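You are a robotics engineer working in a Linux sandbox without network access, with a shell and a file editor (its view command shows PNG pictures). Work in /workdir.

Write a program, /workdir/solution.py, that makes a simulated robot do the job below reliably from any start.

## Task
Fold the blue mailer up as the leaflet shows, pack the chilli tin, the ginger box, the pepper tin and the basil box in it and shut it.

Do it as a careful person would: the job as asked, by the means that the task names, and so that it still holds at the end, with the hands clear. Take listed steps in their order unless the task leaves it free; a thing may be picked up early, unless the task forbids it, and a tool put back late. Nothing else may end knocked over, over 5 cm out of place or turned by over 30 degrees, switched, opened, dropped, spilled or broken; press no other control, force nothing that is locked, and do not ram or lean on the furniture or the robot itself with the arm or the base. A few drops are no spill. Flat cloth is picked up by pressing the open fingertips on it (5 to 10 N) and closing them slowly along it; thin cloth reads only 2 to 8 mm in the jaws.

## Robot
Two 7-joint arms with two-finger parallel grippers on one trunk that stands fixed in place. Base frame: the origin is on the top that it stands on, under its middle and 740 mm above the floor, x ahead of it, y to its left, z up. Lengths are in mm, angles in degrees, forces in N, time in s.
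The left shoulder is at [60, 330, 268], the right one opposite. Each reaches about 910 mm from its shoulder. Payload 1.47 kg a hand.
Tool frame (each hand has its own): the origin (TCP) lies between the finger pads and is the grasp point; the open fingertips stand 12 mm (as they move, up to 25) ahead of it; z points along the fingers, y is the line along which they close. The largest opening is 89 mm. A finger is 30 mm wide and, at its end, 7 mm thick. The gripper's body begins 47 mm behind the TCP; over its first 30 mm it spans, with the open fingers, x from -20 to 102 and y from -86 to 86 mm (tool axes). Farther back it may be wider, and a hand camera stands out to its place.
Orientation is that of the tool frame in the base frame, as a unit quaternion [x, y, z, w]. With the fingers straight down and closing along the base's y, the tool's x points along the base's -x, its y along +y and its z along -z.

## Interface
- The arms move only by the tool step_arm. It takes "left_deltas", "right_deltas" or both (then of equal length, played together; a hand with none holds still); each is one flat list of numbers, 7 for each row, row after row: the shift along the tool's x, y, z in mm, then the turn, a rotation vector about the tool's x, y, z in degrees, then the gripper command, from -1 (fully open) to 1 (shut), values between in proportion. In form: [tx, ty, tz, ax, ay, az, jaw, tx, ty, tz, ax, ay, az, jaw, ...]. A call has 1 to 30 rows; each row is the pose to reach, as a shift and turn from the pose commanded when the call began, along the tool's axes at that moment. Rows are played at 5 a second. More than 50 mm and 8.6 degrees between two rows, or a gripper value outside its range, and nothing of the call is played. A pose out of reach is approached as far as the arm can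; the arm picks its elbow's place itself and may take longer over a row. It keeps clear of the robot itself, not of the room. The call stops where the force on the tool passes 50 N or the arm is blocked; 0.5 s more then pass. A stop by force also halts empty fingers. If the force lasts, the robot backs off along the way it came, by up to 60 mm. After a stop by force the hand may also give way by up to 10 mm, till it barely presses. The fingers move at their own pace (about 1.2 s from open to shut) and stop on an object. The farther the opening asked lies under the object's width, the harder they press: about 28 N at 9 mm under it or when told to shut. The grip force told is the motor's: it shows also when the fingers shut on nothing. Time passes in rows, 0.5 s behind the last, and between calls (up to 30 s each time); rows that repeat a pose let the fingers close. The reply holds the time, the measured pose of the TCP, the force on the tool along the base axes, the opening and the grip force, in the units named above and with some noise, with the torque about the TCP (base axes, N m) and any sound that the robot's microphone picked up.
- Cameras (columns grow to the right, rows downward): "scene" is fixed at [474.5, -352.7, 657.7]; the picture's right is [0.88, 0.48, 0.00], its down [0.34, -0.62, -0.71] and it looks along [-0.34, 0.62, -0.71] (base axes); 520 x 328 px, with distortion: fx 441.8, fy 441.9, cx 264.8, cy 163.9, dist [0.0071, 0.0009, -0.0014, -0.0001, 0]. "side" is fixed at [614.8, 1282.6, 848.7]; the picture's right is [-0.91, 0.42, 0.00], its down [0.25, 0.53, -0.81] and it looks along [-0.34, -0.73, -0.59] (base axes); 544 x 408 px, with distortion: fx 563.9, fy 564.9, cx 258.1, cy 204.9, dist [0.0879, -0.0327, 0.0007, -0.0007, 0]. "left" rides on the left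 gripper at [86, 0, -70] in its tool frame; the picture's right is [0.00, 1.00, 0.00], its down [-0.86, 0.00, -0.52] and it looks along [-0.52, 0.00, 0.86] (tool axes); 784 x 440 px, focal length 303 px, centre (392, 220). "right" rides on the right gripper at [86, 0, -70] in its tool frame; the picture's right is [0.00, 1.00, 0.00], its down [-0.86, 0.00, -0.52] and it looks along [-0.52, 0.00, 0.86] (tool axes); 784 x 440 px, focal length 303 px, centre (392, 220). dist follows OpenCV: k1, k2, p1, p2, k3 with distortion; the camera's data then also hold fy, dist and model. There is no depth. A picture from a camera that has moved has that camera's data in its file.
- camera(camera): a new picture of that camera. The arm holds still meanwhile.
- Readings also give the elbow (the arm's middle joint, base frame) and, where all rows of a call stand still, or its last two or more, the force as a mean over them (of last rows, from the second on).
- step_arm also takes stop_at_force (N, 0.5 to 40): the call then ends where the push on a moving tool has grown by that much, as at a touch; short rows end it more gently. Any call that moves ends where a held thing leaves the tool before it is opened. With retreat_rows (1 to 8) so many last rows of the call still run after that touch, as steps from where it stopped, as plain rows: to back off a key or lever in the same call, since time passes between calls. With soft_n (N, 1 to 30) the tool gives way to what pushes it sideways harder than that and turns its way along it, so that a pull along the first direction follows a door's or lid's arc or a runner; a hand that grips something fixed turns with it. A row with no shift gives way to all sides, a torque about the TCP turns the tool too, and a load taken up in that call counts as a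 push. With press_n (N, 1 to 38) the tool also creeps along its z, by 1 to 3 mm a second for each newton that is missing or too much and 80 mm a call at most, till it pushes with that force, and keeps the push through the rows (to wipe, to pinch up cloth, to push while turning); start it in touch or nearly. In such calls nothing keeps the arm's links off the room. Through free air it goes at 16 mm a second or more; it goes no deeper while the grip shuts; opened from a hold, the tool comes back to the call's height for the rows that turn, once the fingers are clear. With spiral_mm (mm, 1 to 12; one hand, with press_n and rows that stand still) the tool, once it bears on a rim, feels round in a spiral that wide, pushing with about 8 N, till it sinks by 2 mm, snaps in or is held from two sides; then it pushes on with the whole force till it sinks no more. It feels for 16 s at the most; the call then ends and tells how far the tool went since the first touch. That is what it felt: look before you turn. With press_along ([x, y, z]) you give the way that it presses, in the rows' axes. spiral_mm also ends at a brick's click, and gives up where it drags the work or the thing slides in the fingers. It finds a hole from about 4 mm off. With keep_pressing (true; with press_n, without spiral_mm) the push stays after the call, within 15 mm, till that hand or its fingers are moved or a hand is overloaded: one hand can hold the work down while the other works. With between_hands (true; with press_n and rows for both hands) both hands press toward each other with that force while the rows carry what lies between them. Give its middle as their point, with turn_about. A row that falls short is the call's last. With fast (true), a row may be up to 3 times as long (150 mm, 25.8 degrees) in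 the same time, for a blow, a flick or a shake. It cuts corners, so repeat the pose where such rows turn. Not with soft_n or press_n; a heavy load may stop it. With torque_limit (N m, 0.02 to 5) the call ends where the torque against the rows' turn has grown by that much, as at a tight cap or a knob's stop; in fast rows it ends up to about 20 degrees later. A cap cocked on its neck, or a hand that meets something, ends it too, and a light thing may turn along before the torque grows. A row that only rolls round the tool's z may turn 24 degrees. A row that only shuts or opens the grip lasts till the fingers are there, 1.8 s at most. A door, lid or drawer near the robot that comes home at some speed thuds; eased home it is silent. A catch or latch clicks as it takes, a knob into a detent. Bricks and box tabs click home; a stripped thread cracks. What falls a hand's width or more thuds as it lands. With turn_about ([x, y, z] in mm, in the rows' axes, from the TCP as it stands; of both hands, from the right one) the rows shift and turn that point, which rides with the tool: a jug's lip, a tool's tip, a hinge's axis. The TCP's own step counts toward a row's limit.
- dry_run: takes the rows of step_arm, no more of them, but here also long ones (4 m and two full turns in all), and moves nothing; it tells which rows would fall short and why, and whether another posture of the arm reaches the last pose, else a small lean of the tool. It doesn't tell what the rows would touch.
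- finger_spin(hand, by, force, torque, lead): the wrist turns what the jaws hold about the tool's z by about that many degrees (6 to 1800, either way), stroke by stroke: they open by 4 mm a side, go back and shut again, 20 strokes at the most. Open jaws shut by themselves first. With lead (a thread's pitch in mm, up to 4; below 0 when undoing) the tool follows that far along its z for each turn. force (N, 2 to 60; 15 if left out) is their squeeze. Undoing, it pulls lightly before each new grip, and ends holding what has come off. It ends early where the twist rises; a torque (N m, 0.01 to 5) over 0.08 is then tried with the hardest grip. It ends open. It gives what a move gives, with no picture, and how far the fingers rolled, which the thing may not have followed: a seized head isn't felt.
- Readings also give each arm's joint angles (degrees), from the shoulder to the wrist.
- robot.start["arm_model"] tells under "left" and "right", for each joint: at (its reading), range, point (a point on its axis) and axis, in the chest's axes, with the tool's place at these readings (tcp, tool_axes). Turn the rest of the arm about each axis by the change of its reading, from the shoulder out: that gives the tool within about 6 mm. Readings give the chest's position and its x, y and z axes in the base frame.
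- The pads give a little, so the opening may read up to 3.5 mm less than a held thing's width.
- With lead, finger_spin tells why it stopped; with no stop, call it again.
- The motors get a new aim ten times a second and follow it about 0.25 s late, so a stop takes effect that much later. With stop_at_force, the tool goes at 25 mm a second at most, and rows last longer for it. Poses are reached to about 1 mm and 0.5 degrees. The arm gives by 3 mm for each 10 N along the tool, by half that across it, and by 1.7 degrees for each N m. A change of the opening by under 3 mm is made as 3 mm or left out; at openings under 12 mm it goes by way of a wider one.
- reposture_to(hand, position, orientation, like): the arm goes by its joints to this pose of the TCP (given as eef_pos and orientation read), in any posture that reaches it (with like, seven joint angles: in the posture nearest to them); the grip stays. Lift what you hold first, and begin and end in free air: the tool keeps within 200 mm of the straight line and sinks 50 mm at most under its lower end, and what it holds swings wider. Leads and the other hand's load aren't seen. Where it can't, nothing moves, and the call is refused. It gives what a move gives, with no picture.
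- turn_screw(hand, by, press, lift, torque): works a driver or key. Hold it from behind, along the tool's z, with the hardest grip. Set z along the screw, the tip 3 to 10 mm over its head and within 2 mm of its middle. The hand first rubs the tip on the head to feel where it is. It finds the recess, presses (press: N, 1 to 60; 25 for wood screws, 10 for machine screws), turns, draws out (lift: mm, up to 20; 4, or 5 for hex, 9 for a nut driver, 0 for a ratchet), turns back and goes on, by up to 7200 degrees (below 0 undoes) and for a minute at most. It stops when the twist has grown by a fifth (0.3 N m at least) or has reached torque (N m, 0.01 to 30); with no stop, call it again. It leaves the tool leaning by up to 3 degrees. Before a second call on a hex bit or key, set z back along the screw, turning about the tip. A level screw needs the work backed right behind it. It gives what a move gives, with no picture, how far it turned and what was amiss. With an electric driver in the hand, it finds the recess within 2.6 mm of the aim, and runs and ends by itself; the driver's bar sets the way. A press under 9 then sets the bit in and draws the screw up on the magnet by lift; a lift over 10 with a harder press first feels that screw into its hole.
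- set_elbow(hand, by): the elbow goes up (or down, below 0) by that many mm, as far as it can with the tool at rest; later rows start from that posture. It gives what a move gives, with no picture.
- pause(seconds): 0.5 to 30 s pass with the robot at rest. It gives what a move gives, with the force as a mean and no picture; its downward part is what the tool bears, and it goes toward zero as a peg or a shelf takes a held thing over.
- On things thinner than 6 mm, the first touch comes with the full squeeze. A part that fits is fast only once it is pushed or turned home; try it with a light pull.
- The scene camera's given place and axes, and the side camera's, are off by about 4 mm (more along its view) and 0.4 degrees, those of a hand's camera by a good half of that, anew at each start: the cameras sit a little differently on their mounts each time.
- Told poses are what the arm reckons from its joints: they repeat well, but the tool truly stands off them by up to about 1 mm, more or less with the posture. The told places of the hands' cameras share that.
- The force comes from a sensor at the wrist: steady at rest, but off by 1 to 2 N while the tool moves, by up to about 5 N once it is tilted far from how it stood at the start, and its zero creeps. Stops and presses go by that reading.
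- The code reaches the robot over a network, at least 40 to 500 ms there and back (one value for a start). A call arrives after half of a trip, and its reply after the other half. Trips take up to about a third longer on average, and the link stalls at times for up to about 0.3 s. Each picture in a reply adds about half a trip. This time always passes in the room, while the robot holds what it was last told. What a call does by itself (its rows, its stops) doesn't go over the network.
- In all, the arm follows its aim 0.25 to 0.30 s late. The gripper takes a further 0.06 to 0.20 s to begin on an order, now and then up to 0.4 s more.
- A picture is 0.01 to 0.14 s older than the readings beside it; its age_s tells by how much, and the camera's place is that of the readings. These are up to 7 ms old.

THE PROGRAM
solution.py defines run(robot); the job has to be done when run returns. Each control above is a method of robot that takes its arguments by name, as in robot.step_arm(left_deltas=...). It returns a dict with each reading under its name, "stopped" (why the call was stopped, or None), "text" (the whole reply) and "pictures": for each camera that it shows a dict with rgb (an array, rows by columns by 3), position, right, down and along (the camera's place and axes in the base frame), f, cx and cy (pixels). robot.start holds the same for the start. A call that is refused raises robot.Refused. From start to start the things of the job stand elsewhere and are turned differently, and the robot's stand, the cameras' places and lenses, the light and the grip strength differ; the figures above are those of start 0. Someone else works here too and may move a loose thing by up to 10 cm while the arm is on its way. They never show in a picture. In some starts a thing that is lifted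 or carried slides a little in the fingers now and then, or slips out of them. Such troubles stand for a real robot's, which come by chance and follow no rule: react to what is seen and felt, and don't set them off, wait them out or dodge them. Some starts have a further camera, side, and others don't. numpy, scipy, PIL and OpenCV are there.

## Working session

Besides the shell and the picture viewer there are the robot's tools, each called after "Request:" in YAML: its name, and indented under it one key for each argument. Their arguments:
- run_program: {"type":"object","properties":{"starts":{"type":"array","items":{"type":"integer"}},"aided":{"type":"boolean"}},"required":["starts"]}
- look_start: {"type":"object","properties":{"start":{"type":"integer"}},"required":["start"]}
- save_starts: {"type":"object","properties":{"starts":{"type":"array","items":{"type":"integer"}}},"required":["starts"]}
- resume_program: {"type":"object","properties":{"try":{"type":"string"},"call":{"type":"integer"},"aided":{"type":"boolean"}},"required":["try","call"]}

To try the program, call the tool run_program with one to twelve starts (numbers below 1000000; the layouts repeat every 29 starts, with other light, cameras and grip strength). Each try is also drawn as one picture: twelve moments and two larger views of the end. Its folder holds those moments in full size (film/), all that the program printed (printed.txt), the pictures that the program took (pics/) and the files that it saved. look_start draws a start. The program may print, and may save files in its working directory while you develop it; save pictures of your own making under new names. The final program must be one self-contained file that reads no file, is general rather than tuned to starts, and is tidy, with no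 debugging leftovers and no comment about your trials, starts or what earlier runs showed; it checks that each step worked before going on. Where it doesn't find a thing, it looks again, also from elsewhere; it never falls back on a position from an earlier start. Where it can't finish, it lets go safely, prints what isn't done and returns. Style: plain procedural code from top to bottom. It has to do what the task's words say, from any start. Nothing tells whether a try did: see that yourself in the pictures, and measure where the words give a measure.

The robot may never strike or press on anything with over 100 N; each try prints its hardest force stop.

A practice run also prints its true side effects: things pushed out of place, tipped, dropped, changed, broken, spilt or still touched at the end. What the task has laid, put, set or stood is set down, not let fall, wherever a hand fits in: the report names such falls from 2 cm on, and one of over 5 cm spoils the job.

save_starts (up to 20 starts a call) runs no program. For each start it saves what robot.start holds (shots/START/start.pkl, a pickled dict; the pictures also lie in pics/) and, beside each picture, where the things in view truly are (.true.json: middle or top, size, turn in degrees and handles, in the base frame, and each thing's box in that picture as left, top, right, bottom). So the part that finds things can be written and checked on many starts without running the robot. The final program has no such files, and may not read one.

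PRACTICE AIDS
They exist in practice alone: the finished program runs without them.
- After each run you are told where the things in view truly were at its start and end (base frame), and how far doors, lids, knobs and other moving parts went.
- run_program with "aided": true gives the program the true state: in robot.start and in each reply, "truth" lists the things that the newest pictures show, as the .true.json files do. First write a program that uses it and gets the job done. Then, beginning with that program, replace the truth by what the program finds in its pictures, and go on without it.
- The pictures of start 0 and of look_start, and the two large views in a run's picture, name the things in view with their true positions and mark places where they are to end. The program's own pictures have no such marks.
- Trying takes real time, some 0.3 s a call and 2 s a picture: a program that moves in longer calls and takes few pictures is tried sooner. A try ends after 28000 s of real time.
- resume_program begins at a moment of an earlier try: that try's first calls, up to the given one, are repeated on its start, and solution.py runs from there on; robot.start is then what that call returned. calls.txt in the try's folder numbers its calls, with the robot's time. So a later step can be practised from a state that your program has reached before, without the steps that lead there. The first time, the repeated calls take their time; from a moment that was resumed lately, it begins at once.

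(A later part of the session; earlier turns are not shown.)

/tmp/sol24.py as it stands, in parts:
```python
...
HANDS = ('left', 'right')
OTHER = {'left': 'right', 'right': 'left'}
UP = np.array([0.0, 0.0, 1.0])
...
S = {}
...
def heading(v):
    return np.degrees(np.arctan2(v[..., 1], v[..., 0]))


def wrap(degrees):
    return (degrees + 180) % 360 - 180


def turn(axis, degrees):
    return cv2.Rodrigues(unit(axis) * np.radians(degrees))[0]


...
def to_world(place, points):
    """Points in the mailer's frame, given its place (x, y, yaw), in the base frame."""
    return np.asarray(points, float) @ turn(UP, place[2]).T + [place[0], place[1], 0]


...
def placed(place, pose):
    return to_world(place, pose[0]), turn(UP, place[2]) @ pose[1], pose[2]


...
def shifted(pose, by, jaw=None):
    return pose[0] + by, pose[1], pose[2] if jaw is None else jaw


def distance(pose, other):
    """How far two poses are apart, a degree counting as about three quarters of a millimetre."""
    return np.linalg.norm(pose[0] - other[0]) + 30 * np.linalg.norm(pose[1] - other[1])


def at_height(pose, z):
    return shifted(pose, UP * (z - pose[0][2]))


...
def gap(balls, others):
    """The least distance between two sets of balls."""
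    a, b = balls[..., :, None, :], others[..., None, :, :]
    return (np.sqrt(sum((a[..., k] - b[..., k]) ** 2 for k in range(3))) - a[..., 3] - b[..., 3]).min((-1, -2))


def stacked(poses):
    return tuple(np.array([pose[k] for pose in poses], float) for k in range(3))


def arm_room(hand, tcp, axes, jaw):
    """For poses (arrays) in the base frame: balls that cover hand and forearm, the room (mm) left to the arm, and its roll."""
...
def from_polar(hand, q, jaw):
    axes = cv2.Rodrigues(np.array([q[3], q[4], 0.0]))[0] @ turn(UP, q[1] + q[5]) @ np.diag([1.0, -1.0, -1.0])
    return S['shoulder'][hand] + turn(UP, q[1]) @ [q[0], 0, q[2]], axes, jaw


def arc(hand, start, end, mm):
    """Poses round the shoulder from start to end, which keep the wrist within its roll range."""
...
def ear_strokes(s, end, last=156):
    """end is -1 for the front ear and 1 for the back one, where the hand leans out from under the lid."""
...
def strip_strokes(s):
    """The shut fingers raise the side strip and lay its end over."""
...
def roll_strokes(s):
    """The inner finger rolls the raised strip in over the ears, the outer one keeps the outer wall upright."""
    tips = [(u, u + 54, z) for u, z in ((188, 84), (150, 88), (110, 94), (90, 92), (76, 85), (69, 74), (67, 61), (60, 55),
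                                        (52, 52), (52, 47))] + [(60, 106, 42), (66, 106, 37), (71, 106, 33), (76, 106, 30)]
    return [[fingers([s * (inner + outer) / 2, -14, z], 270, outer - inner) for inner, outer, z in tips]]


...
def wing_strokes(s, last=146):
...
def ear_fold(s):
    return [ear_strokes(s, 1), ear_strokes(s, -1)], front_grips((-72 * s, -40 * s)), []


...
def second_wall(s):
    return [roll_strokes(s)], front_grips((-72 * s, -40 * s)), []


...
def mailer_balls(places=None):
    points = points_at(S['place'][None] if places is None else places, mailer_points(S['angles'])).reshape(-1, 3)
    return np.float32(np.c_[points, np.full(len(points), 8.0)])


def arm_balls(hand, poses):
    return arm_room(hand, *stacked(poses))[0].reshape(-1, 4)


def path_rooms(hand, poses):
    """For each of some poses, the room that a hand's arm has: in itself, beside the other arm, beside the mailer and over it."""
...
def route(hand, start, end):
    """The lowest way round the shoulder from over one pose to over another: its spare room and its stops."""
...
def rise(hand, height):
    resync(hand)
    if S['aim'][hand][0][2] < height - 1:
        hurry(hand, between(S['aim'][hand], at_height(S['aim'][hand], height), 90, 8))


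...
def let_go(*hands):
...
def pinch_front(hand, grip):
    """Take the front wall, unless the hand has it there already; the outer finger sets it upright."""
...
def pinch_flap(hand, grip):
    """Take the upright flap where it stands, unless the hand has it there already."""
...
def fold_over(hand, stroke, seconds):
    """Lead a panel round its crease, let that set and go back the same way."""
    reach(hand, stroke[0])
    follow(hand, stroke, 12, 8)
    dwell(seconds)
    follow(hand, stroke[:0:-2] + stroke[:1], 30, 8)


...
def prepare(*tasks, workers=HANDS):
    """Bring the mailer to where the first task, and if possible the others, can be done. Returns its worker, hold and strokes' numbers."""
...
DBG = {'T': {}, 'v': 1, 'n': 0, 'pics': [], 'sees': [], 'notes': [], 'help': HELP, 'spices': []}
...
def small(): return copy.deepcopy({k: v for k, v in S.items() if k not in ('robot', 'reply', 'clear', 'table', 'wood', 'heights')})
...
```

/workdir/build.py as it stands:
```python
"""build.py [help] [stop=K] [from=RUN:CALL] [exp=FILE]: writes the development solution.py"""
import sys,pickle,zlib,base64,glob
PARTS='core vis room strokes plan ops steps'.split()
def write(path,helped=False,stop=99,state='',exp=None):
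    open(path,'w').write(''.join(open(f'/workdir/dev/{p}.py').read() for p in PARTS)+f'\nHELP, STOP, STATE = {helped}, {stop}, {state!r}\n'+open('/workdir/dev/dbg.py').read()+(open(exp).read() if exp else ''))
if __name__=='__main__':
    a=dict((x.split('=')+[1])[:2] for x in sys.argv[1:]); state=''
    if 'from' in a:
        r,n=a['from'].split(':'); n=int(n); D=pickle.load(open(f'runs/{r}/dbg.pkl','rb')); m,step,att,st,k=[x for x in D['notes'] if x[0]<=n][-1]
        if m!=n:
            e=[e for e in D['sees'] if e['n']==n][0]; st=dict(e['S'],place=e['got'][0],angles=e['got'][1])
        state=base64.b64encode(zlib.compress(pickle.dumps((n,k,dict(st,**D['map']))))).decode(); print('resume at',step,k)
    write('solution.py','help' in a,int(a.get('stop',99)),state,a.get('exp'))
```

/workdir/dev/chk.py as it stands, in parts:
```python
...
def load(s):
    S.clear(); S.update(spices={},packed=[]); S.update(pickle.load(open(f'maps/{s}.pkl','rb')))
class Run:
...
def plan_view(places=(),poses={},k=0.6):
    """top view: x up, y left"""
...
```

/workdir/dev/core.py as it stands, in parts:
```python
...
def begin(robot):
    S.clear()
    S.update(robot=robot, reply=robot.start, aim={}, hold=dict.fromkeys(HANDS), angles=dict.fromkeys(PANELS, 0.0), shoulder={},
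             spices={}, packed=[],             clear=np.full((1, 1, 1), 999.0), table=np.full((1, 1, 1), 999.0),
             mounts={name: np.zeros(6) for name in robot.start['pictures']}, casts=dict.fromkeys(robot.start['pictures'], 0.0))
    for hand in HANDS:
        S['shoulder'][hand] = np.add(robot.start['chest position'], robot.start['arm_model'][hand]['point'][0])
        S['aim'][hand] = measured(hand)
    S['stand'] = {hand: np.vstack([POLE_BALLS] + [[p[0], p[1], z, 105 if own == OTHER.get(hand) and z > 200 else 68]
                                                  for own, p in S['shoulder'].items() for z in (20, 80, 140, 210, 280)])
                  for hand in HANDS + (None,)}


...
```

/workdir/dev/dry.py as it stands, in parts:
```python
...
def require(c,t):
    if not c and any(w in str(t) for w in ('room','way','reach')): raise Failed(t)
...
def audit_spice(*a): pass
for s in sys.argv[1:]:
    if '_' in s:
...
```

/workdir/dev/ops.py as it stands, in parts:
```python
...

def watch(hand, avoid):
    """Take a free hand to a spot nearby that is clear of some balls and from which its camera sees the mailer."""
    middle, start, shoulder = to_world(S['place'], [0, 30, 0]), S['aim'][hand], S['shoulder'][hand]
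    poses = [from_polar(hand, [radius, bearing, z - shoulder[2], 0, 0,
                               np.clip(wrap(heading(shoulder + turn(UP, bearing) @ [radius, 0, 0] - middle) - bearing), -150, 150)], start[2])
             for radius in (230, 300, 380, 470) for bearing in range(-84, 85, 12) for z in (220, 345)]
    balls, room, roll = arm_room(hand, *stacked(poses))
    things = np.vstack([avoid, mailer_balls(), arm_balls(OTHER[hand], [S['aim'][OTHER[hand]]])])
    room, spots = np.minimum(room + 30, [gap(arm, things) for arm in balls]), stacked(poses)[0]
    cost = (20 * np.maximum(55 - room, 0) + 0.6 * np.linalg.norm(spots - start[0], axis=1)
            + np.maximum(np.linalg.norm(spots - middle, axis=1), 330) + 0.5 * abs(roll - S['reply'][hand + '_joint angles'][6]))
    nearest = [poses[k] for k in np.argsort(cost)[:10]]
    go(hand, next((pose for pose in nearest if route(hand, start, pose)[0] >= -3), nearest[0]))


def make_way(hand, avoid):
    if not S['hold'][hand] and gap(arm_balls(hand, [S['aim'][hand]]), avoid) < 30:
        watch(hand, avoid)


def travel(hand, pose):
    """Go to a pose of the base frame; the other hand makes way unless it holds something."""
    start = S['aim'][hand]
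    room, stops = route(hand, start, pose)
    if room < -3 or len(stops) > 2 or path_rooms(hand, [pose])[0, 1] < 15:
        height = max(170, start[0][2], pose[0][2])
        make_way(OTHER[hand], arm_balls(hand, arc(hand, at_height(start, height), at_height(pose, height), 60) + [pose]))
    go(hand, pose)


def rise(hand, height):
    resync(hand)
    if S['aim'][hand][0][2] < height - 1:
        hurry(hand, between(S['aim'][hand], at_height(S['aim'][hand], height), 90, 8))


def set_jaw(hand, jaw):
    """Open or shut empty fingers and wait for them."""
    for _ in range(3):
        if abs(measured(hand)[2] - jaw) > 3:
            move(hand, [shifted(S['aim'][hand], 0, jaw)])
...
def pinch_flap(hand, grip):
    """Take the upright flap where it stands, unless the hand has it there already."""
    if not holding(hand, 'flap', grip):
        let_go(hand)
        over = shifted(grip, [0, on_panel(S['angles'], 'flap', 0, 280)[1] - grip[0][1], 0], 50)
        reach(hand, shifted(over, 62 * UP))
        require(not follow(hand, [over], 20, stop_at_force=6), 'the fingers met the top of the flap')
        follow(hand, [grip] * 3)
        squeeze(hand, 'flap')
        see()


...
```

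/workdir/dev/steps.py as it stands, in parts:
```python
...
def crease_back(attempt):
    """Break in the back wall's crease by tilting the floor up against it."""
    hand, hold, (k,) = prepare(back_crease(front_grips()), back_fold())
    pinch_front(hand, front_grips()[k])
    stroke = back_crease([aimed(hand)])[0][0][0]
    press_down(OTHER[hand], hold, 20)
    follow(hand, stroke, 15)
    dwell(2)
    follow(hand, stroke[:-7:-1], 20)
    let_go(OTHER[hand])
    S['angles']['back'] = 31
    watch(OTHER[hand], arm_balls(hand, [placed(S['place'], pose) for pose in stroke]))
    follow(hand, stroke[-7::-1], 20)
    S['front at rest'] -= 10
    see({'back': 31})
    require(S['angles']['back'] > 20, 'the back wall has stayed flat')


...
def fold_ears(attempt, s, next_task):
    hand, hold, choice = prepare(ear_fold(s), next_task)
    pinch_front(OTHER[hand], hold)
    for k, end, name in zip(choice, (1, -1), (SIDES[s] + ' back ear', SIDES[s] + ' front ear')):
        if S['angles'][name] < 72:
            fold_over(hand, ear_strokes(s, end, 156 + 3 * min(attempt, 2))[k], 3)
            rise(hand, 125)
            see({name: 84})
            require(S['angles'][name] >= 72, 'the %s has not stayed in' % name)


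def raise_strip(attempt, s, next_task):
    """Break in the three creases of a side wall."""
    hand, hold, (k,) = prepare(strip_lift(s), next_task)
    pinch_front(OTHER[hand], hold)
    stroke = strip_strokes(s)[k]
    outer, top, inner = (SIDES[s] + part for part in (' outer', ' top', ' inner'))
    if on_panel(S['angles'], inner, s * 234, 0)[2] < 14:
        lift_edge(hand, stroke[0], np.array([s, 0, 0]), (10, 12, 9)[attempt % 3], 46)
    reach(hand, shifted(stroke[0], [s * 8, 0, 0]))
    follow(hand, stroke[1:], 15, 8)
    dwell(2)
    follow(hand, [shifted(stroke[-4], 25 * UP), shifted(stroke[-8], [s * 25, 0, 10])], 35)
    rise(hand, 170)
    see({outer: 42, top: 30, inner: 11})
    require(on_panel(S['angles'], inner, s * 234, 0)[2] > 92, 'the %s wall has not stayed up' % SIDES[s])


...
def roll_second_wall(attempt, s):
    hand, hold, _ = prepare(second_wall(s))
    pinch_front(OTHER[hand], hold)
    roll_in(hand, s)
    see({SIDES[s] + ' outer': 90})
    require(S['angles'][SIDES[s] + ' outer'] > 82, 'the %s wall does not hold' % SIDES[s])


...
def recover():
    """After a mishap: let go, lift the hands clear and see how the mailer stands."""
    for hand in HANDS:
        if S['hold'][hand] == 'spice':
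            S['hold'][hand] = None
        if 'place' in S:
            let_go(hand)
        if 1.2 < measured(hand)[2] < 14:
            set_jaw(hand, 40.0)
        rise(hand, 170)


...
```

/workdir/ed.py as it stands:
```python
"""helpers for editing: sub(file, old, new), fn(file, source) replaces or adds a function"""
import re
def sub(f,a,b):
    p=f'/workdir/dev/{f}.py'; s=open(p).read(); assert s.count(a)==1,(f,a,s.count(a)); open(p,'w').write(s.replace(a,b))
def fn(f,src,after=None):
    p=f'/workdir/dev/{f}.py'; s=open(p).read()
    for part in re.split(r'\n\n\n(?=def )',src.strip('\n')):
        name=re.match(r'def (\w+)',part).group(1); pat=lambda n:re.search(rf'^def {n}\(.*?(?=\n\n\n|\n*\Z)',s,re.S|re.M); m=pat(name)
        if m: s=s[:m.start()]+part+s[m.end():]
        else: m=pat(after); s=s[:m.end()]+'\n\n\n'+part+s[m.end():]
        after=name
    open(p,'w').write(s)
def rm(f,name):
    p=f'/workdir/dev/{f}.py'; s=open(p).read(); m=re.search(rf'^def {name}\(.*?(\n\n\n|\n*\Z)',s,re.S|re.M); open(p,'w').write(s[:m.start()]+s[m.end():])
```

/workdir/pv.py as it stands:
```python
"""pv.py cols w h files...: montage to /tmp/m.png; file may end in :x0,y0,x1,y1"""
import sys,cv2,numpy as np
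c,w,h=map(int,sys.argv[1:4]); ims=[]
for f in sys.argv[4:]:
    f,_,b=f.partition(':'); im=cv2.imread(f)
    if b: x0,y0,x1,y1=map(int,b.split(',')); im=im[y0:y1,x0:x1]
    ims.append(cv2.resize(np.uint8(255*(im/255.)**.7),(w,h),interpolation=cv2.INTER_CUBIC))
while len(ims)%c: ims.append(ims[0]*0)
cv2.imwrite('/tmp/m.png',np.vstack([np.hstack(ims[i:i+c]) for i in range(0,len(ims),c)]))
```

View /tmp/m.png

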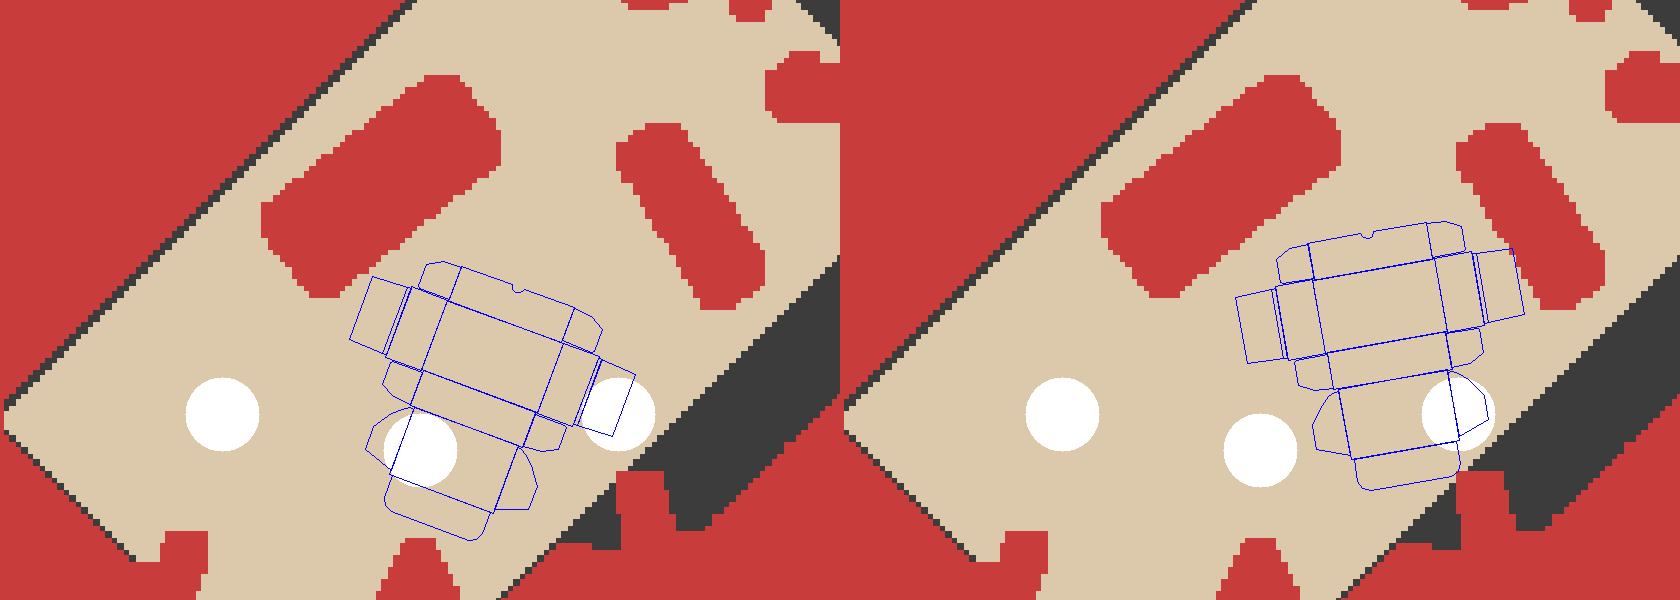

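```bash
cd /workdir && export OMP_NUM_THREADS=1 OPENBLAS_NUM_THREADS=1; python - <<'E'
s=open('dev/dry.py').read()
s=s.replace("for s in sys.argv[1:]:","""plain_go=go
def go(hand,pose):
    r=route(hand,S['aim'][hand],pose)[0] if distance(S['aim'][hand],pose)>22 else 0
    if r<-12:
        f=f'/tmp/bad_{s}_{DBG["n"]}'; print('   BADROUTE',f,round(r)); pickle.dump((dict(small(),**{k:S[k] for k in ('heights','table','reply')}),hand,pose),open(f+'.pkl','wb'))
        cv2.imwrite(f+'.png',np.hstack([plan_view([S['place']],dict(S['aim'],**{hand:p})) for p in (S['aim'][hand],pose)]))
    plain_go(hand,pose)
for s in sys.argv[1:]:""")
open('dev/dry.py','w').write(s)
E
rm -f /tmp/bad_*; (python dev/dry.py 21 0 > /tmp/d1.txt 2>&1 & python dev/dry.py 24 20 > /tmp/d2.txt 2>&1; wait); cat /tmp/d1.txt /tmp/d2.txt | grep -v "pick rooms\|rim\|pushes" | cut -c1-150 | grep -v "route [a-z]* -\?[0-3] \|route [a-z]* [0-9]* "
```

```text
######## 21
== 0 t=0 cpu=1 survey 
== 3 t=5 cpu=1 raise_front 
   plan 19 left (array([35. , 39.5, 31. ]), 90) [1]
== 20 t=39 cpu=1 crease_back 
   way 7628 6858 41 38 15 [248.5  70.3 249.7] 20
   plan 23 left (array([ 71.8, 105.8,  31. ]), 15) [5]
== 51 t=94 cpu=21 raise_back 
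   plan 23 right (array([-214.,    0.,   28.]), 180) [4]
== 63 t=119 cpu=21 fold_ears  -1
   way 6537 5896 59 23 8 [229.1 -77.3 579.7] 28
   plan 18 left (array([ 72. , -61.5,  55. ]), 0) [0 0]
== 92 t=180 cpu=29 raise_strip  -1
   way 6798 6296 49 18 13 [277.2  12.9 819.7] 35
   plan 22 right (array([ 72. , -61.5,  55. ]), 0) [1]
== 115 t=229 cpu=35 fold_ears  1
   way 6867 6232 41 9 7 [ 244.7   90.8 1119.7] 43
   way 6867 6232 29 0 1 [ 244.7   90.8 1119.7] 49
   plan 11 left (array([-72. , -61.5,  55. ]), 180) [0 2]
== 136 t=279 cpu=49 roll_first_wall  -1
   way 7139 6464 15 2 2 [ 236.6   80.5 1119.7] 51
   plan 17 right (array([102. ,   3.1,  79.5]), 0) [0 0]
PEEK slid 162 None 
== 169 t=335 cpu=51 raise_strip  1
   way 9656 8866 26 23 7 [ 268.5  -29.7 1159.7] 54
   plan 22 left (array([-72. , -61.5,  55. ]), 180) [0]
   BADROUTE /tmp/bad_21_182 -30
   route left -30 [ 343.7 -116.5  125. ] [ 392.  -192.5  125. ] [ 109.2 -137.5  220. ] [ 99.8 -48.  220. ]
== 202 t=395 cpu=63 roll_second_wall  1
   plan 23 left (array([-72. , -61.5,  55. ]), 180) [0]
PEEK slid 211 None 
== 217 t=422 cpu=63 pack  chilli tin
   plan 27 left None [0]
   route left -6 [ 31.1 518.6 125. ] [-129.4  468.9  125. ] [291.2 287.  125. ] [292.7  -8.7 125. ]
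== 241 t=462 cpu=66 pack  ginger box
   plan 27 left None [0]
== 258 t=491 cpu=68 pack  pepper tin
   plan 27 left None [0]
   route left -7 [205.9 487.4 345. ] [219.7 502.4 345. ] [241.7  65.5 345. ] [292.7  -8.7 345. ]
== 277 t=523 cpu=71 pack  basil box
   plan 27 left None [0]
== 294 t=552 cpu=73 fold_wing  1
   way 10393 9281 45 28 12 [ 228.5  -49.7 1409.7] 82
   plan 20 right (array([-64.,  64., 218.]), 180) [1]
== 315 t=594 cpu=83 fold_wing  -1
   plan 21 right (array([ 64.,  64., 218.]), 0) [1]
   BADROUTE /tmp/bad_21_325 -41
   route right -41 [ 431.8 -251.1  220. ] [ 290.  -281.2  220. ] [ 97.2 -98.  156. ] [132.1 120.9 156. ]
fold wing: the right arm has no clear way
== 327 t=609 cpu=86 fold_wing 1 -1
   plan 21 right (array([ 64.,  64., 218.]), 0) [1]
   BADROUTE /tmp/bad_21_332 -41
   route right -41 [ 431.8 -251.1  220. ] [ 290.  -281.2  220. ] [ 97.2 -98.  156. ] [132.1 120.9 156. ]
fold wing: the right arm has no clear way
== 334 t=617 cpu=89 fold_wing 2 -1
   plan 21 right (array([ 64.,  64., 218.]), 0) [1]
   BADROUTE /tmp/bad_21_339 -41
   route right -41 [ 431.8 -251.1  220. ] [ 290.  -281.2  220. ] [ 97.2 -98.  156. ] [132.1 120.9 156. ]
fold wing: the right arm has no clear way
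FAILED fold wing
end 341 59 625
######## 0
== 0 t=0 cpu=91 survey 
== 4 t=6 cpu=91 raise_front 
   plan 26 left (array([-49.,  42.,  31.]), 135) [3]
== 21 t=40 cpu=91 crease_back 
   way 10231 9573 31 27 8 [292.5  90.6 346.4] 99
   plan 21 right (array([30. , 99.5, 31. ]), 90) [6]
== 42 t=77 cpu=100 raise_back 
   plan 23 left (array([-214.,    0.,   28.]), 180) [4]
== 54 t=103 cpu=100 fold_ears  1
   way 9505 8894 31 24 8 [315.5  43.  636.4] 105
   BADROUTE /tmp/bad_0_62 -29
   route right -29 [ 87.5 153.2 345. ] [-53.6  47.3 345. ] [ 268.5 -128.6  345. ] [ 407.  -175.5  345. ]
   plan 19 right (array([-72. , -61.5,  55. ]), 180) [0 2]
== 89 t=174 cpu=114 raise_strip  1
   plan 22 right (array([-72. , -61.5,  55. ]), 180) [0]
== 101 t=202 cpu=114 fold_ears  -1
   way 9939 9263 17 4 4 [328.1 -15.6 986.4] 117
   plan 18 left (array([ 72. , -61.5,  55. ]), 0) [0 2]
== 123 t=252 cpu=118 roll_first_wall  1
   plan 13 right (array([-102. ,    3.1,   79.5]), 180) [1 0]
PEEK slid 149 None 
== 156 t=308 cpu=118 raise_strip  -1
   way 13011 12243 21 17 3 [313.4 -57.2 986.4] 120
   plan 27 left (array([ 72. , -61.5,  55. ]), 0) [1]
== 177 t=349 cpu=121 roll_second_wall  -1
   plan 21 left (array([ 72. , -61.5,  55. ]), 0) [0]
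PEEK slid 187 None 
== 193 t=378 cpu=121 pack  chilli tin
   plan 45 left None [0]
== 221 t=427 cpu=123 pack  ginger box
   plan 45 left None [0]
== 239 t=455 cpu=123 pack  pepper tin
   plan 45 left None [0]
== 259 t=489 cpu=124 pack  basil box
   plan 45 left None [0]
== 278 t=519 cpu=126 fold_wing  1
   way 14316 13277 34 15 2 [333.4 -37.2 986.4] 133
   plan 19 right (array([-64.,  64., 218.]), 180) [1]
== 299 t=559 cpu=133 fold_wing  -1
   plan 21 left (array([ 64.,  64., 218.]), 0) [1]
== 311 t=584 cpu=133 tip_flap 
   plan 12 left (array([119. , -22. ,  86.3]), 0) [0 0 1]
   route right -11 [ 393.3 -105.1  283. ] [ 304.  -154.6  230. ]
== 331 t=615 cpu=136 fold_flap 
== 335 t=628 cpu=136 shut_lid 
end 348 53 655
######## 24
== 0 t=0 cpu=1 survey 
== 4 t=6 cpu=1 raise_front 
   plan 22 right (array([51.5, 48. , 31. ]), 0) [1]
== 20 t=39 cpu=1 crease_back 
   way 5776 4694 38 35 13 [270.6 -76.8 199.6] 14
   plan 26 left (array([-30. ,  99.5,  31. ]), 90) [1]
== 40 t=78 cpu=14 raise_back 
   plan 23 right (array([214.,   0.,  28.]), 0) [1]
== 55 t=109 cpu=14 fold_ears  -1
   way 5721 4654 46 30 12 [ 334.9 -208.7  449.6] 20
   plan 18 right (array([ 72. , -61.5,  55. ]), 0) [0 2]
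== 85 t=175 cpu=20 raise_strip  -1
   plan 15 right (array([ 72. , -61.5,  55. ]), 0) [1]
== 96 t=203 cpu=20 fold_ears  1
   plan 18 left (array([-72. , -61.5,  55. ]), 180) [0 2]
== 115 t=248 cpu=21 roll_first_wall  -1
   way 7376 5829 5 2 3 [ 329.6 -168.6  449.6] 22
   plan 25 right (array([102. ,   3.1,  79.5]), 0) [1 0]
PEEK slid 132 None 
== 139 t=291 cpu=22 raise_strip  1
   plan 23 left (array([-72. , -61.5,  55. ]), 180) [0]
== 156 t=326 cpu=22 roll_second_wall  1
   plan 31 left (array([-72. , -61.5,  55. ]), 180) [0]
PEEK slid 164 None 
== 170 t=353 cpu=22 pack  chilli tin
   plan 37 left None [0]
== 188 t=386 cpu=24 pack  ginger box
   plan 37 left None [0]
== 200 t=406 cpu=24 pack  pepper tin
   plan 36 right None [0]
== 219 t=435 cpu=24 pack  basil box
   plan 36 right None [0]
== 235 t=459 cpu=24 fold_wing  1
   way 10784 9317 44 32 13 [229.6 -48.6 689.6] 34
   plan 25 right (array([-64.,  64., 218.]), 180) [1]
== 255 t=502 cpu=34 fold_wing  -1
   plan 26 right (array([ 64.,  64., 218.]), 0) [1]
   BADROUTE /tmp/bad_24_265 -41
   route right -41 [ 431.6 -250.8  220. ] [ 289.8 -280.9  220. ] [ 97.6 -97.8 156. ] [133.4 122.2 156. ]
fold wing: the right arm has no clear way
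== 267 t=517 cpu=37 fold_wing 1 -1
   plan 26 right (array([ 64.,  64., 218.]), 0) [1]
   BADROUTE /tmp/bad_24_272 -41
   route right -41 [ 431.6 -250.8  220. ] [ 289.8 -280.9  220. ] [ 97.6 -97.8 156. ] [133.4 122.2 156. ]
fold wing: the right arm has no clear way
== 274 t=525 cpu=40 fold_wing 2 -1
   plan 26 right (array([ 64.,  64., 218.]), 0) [1]
   BADROUTE /tmp/bad_24_279 -41
   route right -41 [ 431.6 -250.8  220. ] [ 289.8 -280.9  220. ] [ 97.6 -97.8 156. ] [133.4 122.2 156. ]
fold wing: the right arm has no clear way
FAILED fold wing
end 281 48 533
######## 20
== 0 t=0 cpu=42 survey 
== 3 t=5 cpu=42 raise_front 
   plan 17 right (array([51.5, 48. , 31. ]), 0) [3]
== 30 t=63 cpu=43 crease_back 
   way 2910 2649 54 50 21 [202.4 -46.9 247.9] 55
   plan 23 left (array([30. , 99.5, 31. ]), 90) [1]
== 51 t=105 cpu=56 raise_back 
   plan 28 right (array([-214.,    0.,   28.]), 180) [0]
== 62 t=129 cpu=56 fold_ears  -1
   way 3642 3016 54 24 6 [ 214.1 -111.6  557.9] 60
   plan 16 left (array([ 72. , -61.5,  55. ]), 0) [0 0]
== 91 t=190 cpu=60 raise_strip  -1
   way 4293 3681 43 1 2 [ 218.  -103.7  557.9] 63
   plan 13 left (array([ 72. , -61.5,  55. ]), 0) [1]
== 103 t=218 cpu=63 fold_ears  1
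   way 5182 4002 46 30 13 [278.  -63.7 677.9] 68
   way 5182 4002 41 25 10 [278.  -63.7 677.9] 74
   route right -10 [143.3 -77.1 345. ] [ 224.8 -120.9  345. ] [ 528.9 -297.2  345. ] [ 489.4 -138.8  345. ]
   plan 14 right (array([-72. , -61.5,  55. ]), 180) [0 0]
== 139 t=293 cpu=83 roll_first_wall  -1
   plan 14 left (array([102. ,   3.1,  79.5]), 0) [0 0]
   BADROUTE /tmp/bad_20_154 -16
   route left -16 [181.6 -63.  170. ] [126.1  88.8 170. ]
PEEK slid 162 None 
== 169 t=346 cpu=85 raise_strip  1
   way 7108 5641 39 32 13 [235.  -84.9 797.9] 89
   plan 18 left (array([-72. , -61.5,  55. ]), 180) [0]
== 197 t=401 cpu=89 roll_second_wall  1
   plan 26 left (array([-72. , -61.5,  55. ]), 180) [0]
PEEK slid 206 None 
== 212 t=428 cpu=89 pack  chilli tin
   plan 45 left None [0]
== 233 t=460 cpu=89 pack  ginger box
   plan 45 left None [0]
== 248 t=482 cpu=89 pack  pepper tin
   plan 45 left None [0]
== 265 t=507 cpu=90 pack  basil box
   plan 45 left None [0]
== 280 t=528 cpu=90 fold_wing  1
   way 9338 8098 45 28 12 [ 235.   -64.9 1047.9] 98
   plan 21 right (array([-64.,  64., 218.]), 180) [1]
== 301 t=571 cpu=99 fold_wing  -1
   plan 20 right (array([ 64.,  64., 218.]), 0) [1]
   BADROUTE /tmp/bad_20_311 -37
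   route right -37 [ 431.7 -251.   220. ] [ 259.3 -205.5  220. ] [ 22.6 -98.  156. ] [144.1 108.7 156. ]
== 318 t=603 cpu=102 tip_flap 
   plan 14 left (array([119. , -22. ,  86.3]), 0) [0 1 1]
== 340 t=636 cpu=103 fold_flap 
== 344 t=650 cpu=103 shut_lid 
end 355 61 675
```

```bash
cd /workdir && python pv.py 1 1260 450 /tmp/bad_21_325.png /tmp/bad_21_182.png /tmp/bad_0_62.png
```

```text
(no output)
```

View /tmp/m.png

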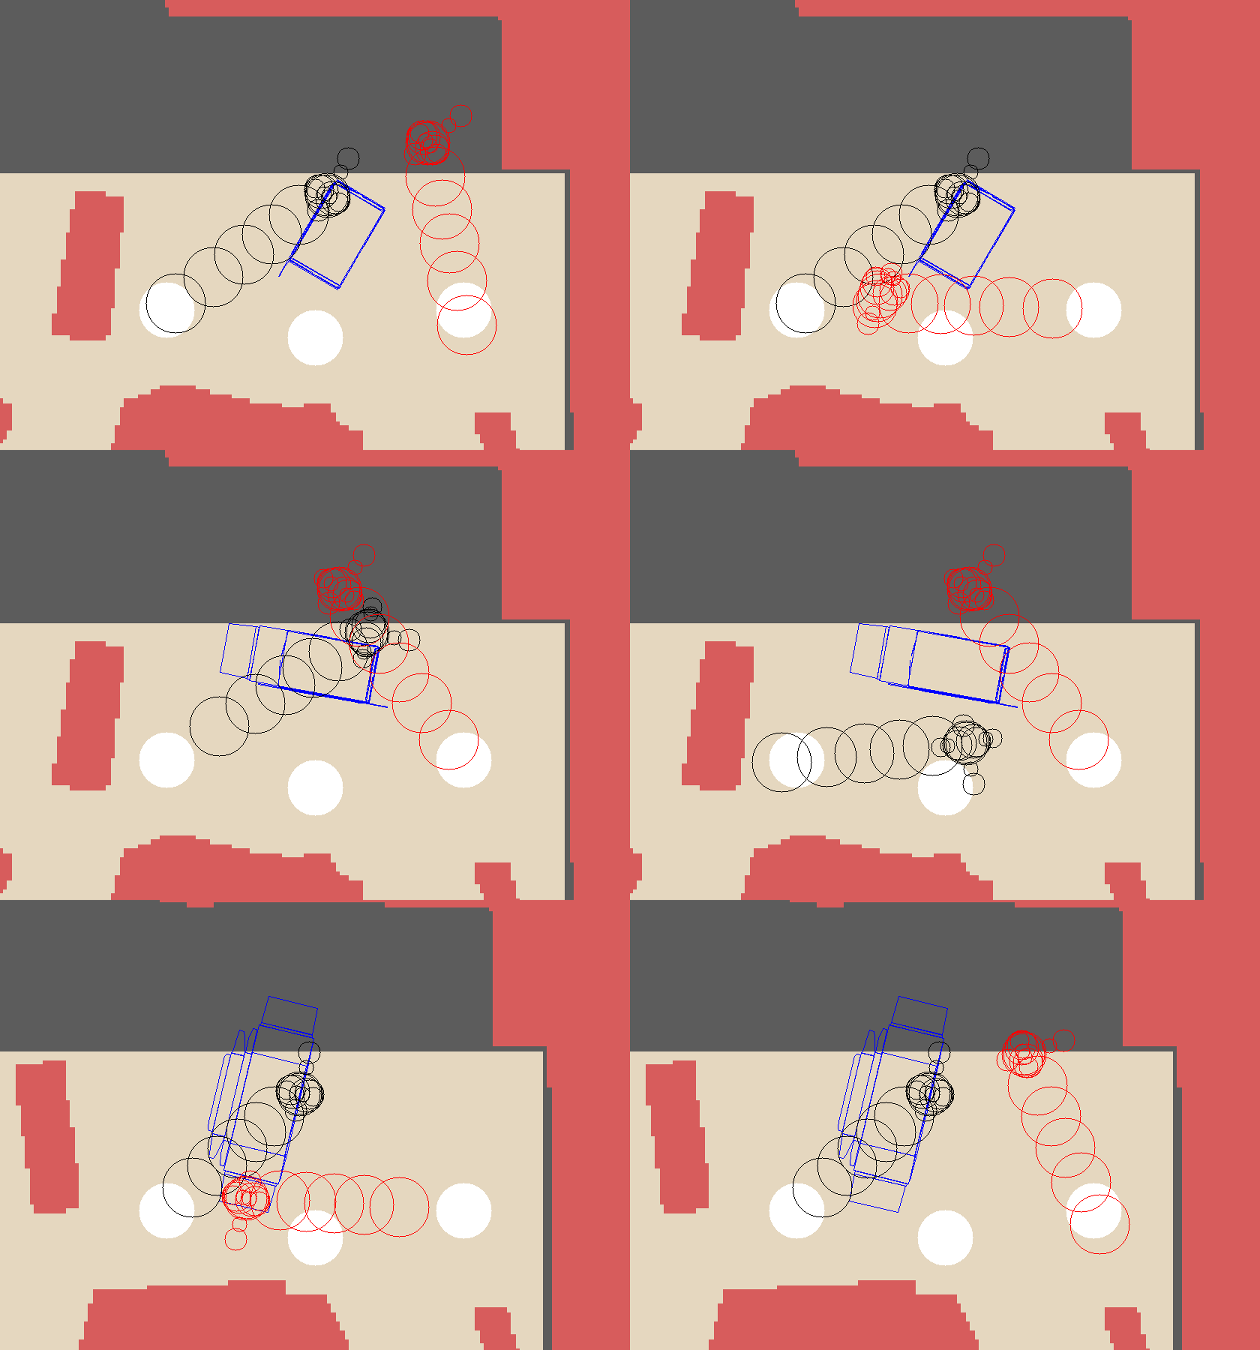

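```bash
cd /workdir && export OMP_NUM_THREADS=1 OPENBLAS_NUM_THREADS=1; python - <<'E'
from ed import *
fn('ops','''
def watch(hand, avoid):
    """Take a free hand to a spot on its own side that is clear of some balls and from which its camera sees the mailer.

    Tells whether it had a clear way to one.
    """
    middle, start, shoulder = to_world(S['place'], [0, 30, 0]), S['aim'][hand], S['shoulder'][hand]
    poses = [from_polar(hand, [radius, bearing, z - shoulder[2], 0, 0,
                               np.clip(wrap(heading(shoulder + turn(UP, bearing) @ [radius, 0, 0] - middle) - bearing), -150, 150)], start[2])
             for radius in (230, 300, 380, 470) for bearing in range(-84, 85, 12) for z in (220, 345)]
    balls, room, roll = arm_room(hand, *stacked(poses))
    things = np.vstack([avoid, mailer_balls(), arm_balls(OTHER[hand], [shifted(S['aim'][OTHER[hand]], z * UP) for z in (0, 100, 200)])])
    room, spots = np.minimum(room + 30, [gap(arm, things) for arm in balls]), stacked(poses)[0]
    cost = (20 * np.maximum(55 - room, 0) + 0.6 * np.linalg.norm(spots - start[0], axis=1)
            + 3 * np.maximum(110 - spots[:, 1] * np.sign(shoulder[1]), 0)
            + np.maximum(np.linalg.norm(spots - middle, axis=1), 330) + 0.5 * abs(roll - S['reply'][hand + '_joint angles'][6]))
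    for k in np.argsort(cost)[[0, 1, 2, 3, 5, 8, 12, 17]]:
        if route(hand, start, poses[k])[0] >= -6:
            go(hand, poses[k])
            return True
    return False


def make_way(hand, avoid):
    """Clear a free hand from some balls; where the other hand hems it in, that one draws back first."""
    if S['hold'][hand] or S['waiting'] == hand or gap(arm_balls(hand, [S['aim'][hand]]), avoid) > 30 or watch(hand, avoid):
        return
    print('   hemmed', hand)  # DEV
    require(not S['hold'][OTHER[hand]], 'the %s arm is hemmed in' % hand)
    home = from_polar(hand, [330, 0, 0, 0, 0, 0], 0.0)
    watch(OTHER[hand], arm_balls(hand, arc(hand, at_height(S['aim'][hand], home[0][2]), home, 60)))
    watch(hand, avoid)


def travel(hand, pose):
    """Go to a pose of the base frame; the other hand makes way unless it holds something."""
    start = S['aim'][hand]
    room, stops = route(hand, start, pose)
    if room < -3 or len(stops) > 2 or path_rooms(hand, [pose])[0, 1] < 15:
        height = max(170, start[0][2], pose[0][2])
        make_way(OTHER[hand], arm_balls(hand, arc(hand, at_height(start, height), at_height(pose, height), 60) + [pose]))
    if S['waiting'] == hand:
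        S['waiting'] = None
    go(hand, pose)
''')
fn('ops','''
def go_ahead(hand, pose, hold):
    """Where the other hand, at its hold, would bar a hand's way to a pose, send the hand ahead to wait over that."""
    other, over = OTHER[hand], placed(S['place'], shifted(pose, 20 * UP))
    aim, S['aim'][other] = S['aim'][other], placed(S['place'], hold)
    room, S['aim'][other] = route(hand, S['aim'][hand], over)[0], aim
    if room < -10:
        print('   ahead', hand, round(room))  # DEV
        let_go(*HANDS)
        travel(hand, over)
        S['waiting'] = hand
''','let_go')
sub('core',"spices={}, packed=[],             clear","spices={}, packed=[], waiting=None, clear")
sub('steps',"""    hand, hold, choice = prepare(ear_fold(s), next_task)
""","""    hand, hold, choice = prepare(ear_fold(s), next_task)
    go_ahead(hand, ear_strokes(s, 1)[0][0], hold)
""")
sub('steps',"""    pinch_front(OTHER[hand], hold)
    stroke = strip_strokes(s)[k]
""","""    stroke = strip_strokes(s)[k]
    go_ahead(hand, shifted(stroke[0], [s * 20, 0, 0]), hold)
    pinch_front(OTHER[hand], hold)
""")
sub('steps',"""    hand, hold, _ = prepare(second_wall(s))
""","""    hand, hold, _ = prepare(second_wall(s))
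    go_ahead(hand, roll_strokes(s)[0][0], hold)
""")
sub('steps',"""    let_go(hand)
    pinch_flap(OTHER[hand], hold)
    fold_over(hand, wing_strokes(s, 152 + 3 * min(attempt, 2))[k], 3)
""","""    stroke = wing_strokes(s, 152 + 3 * min(attempt, 2))[k]
    let_go(hand)
    go_ahead(hand, stroke[0], hold)
    pinch_flap(OTHER[hand], hold)
    fold_over(hand, stroke, 3)
""")
sub('steps',"""    watch(OTHER[hand], arm_balls(hand, [placed(S['place'], pose) for pose in stroke]))
""","""    if not watch(OTHER[hand], arm_balls(hand, [placed(S['place'], pose) for pose in stroke])):
        rise(OTHER[hand], 125)
""")
sub('steps','''how the mailer stands."""
''','''how the mailer stands."""
    S['waiting'] = None
''')
sub('chk',"S.update(spices={},packed=[])","S.update(spices={},packed=[],waiting=None)")
E
cat > dq.sh <<'E'
cat "$@" | grep -E "^####|BADROUTE|ahead|hemmed|FAILED|^end|^[a-z ]+:|Trace|Error|File|plan -|plan [0-9] " | cut -c1-150
E
rm -f /tmp/bad_*; (python dev/dry.py 21 0 26 > /tmp/d1.txt 2>&1 & python dev/dry.py 24 20 147 > /tmp/d2.txt 2>&1; wait); sh dq.sh /tmp/d1.txt /tmp/d2.txt
```

```text
######## 21
   ahead right -28
end 379 61 714
######## 0
   hemmed right
end 346 53 654
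######## 26
   hemmed right
end 328 50 629
######## 24
   ahead right -28
end 319 50 623
######## 20
   BADROUTE /tmp/bad_20_154 -16
   ahead right -28
end 365 61 693
######## 147
   BADROUTE /tmp/bad_147_37 -33
   ahead left -40
end 317 50 602
```

```bash
cd /workdir && export OMP_NUM_THREADS=1 OPENBLAS_NUM_THREADS=1; python build.py help; nohup python dev/dry.py 15 27 28 11 > /tmp/d3.txt 2>&1 &
```

```text
(no output)
```

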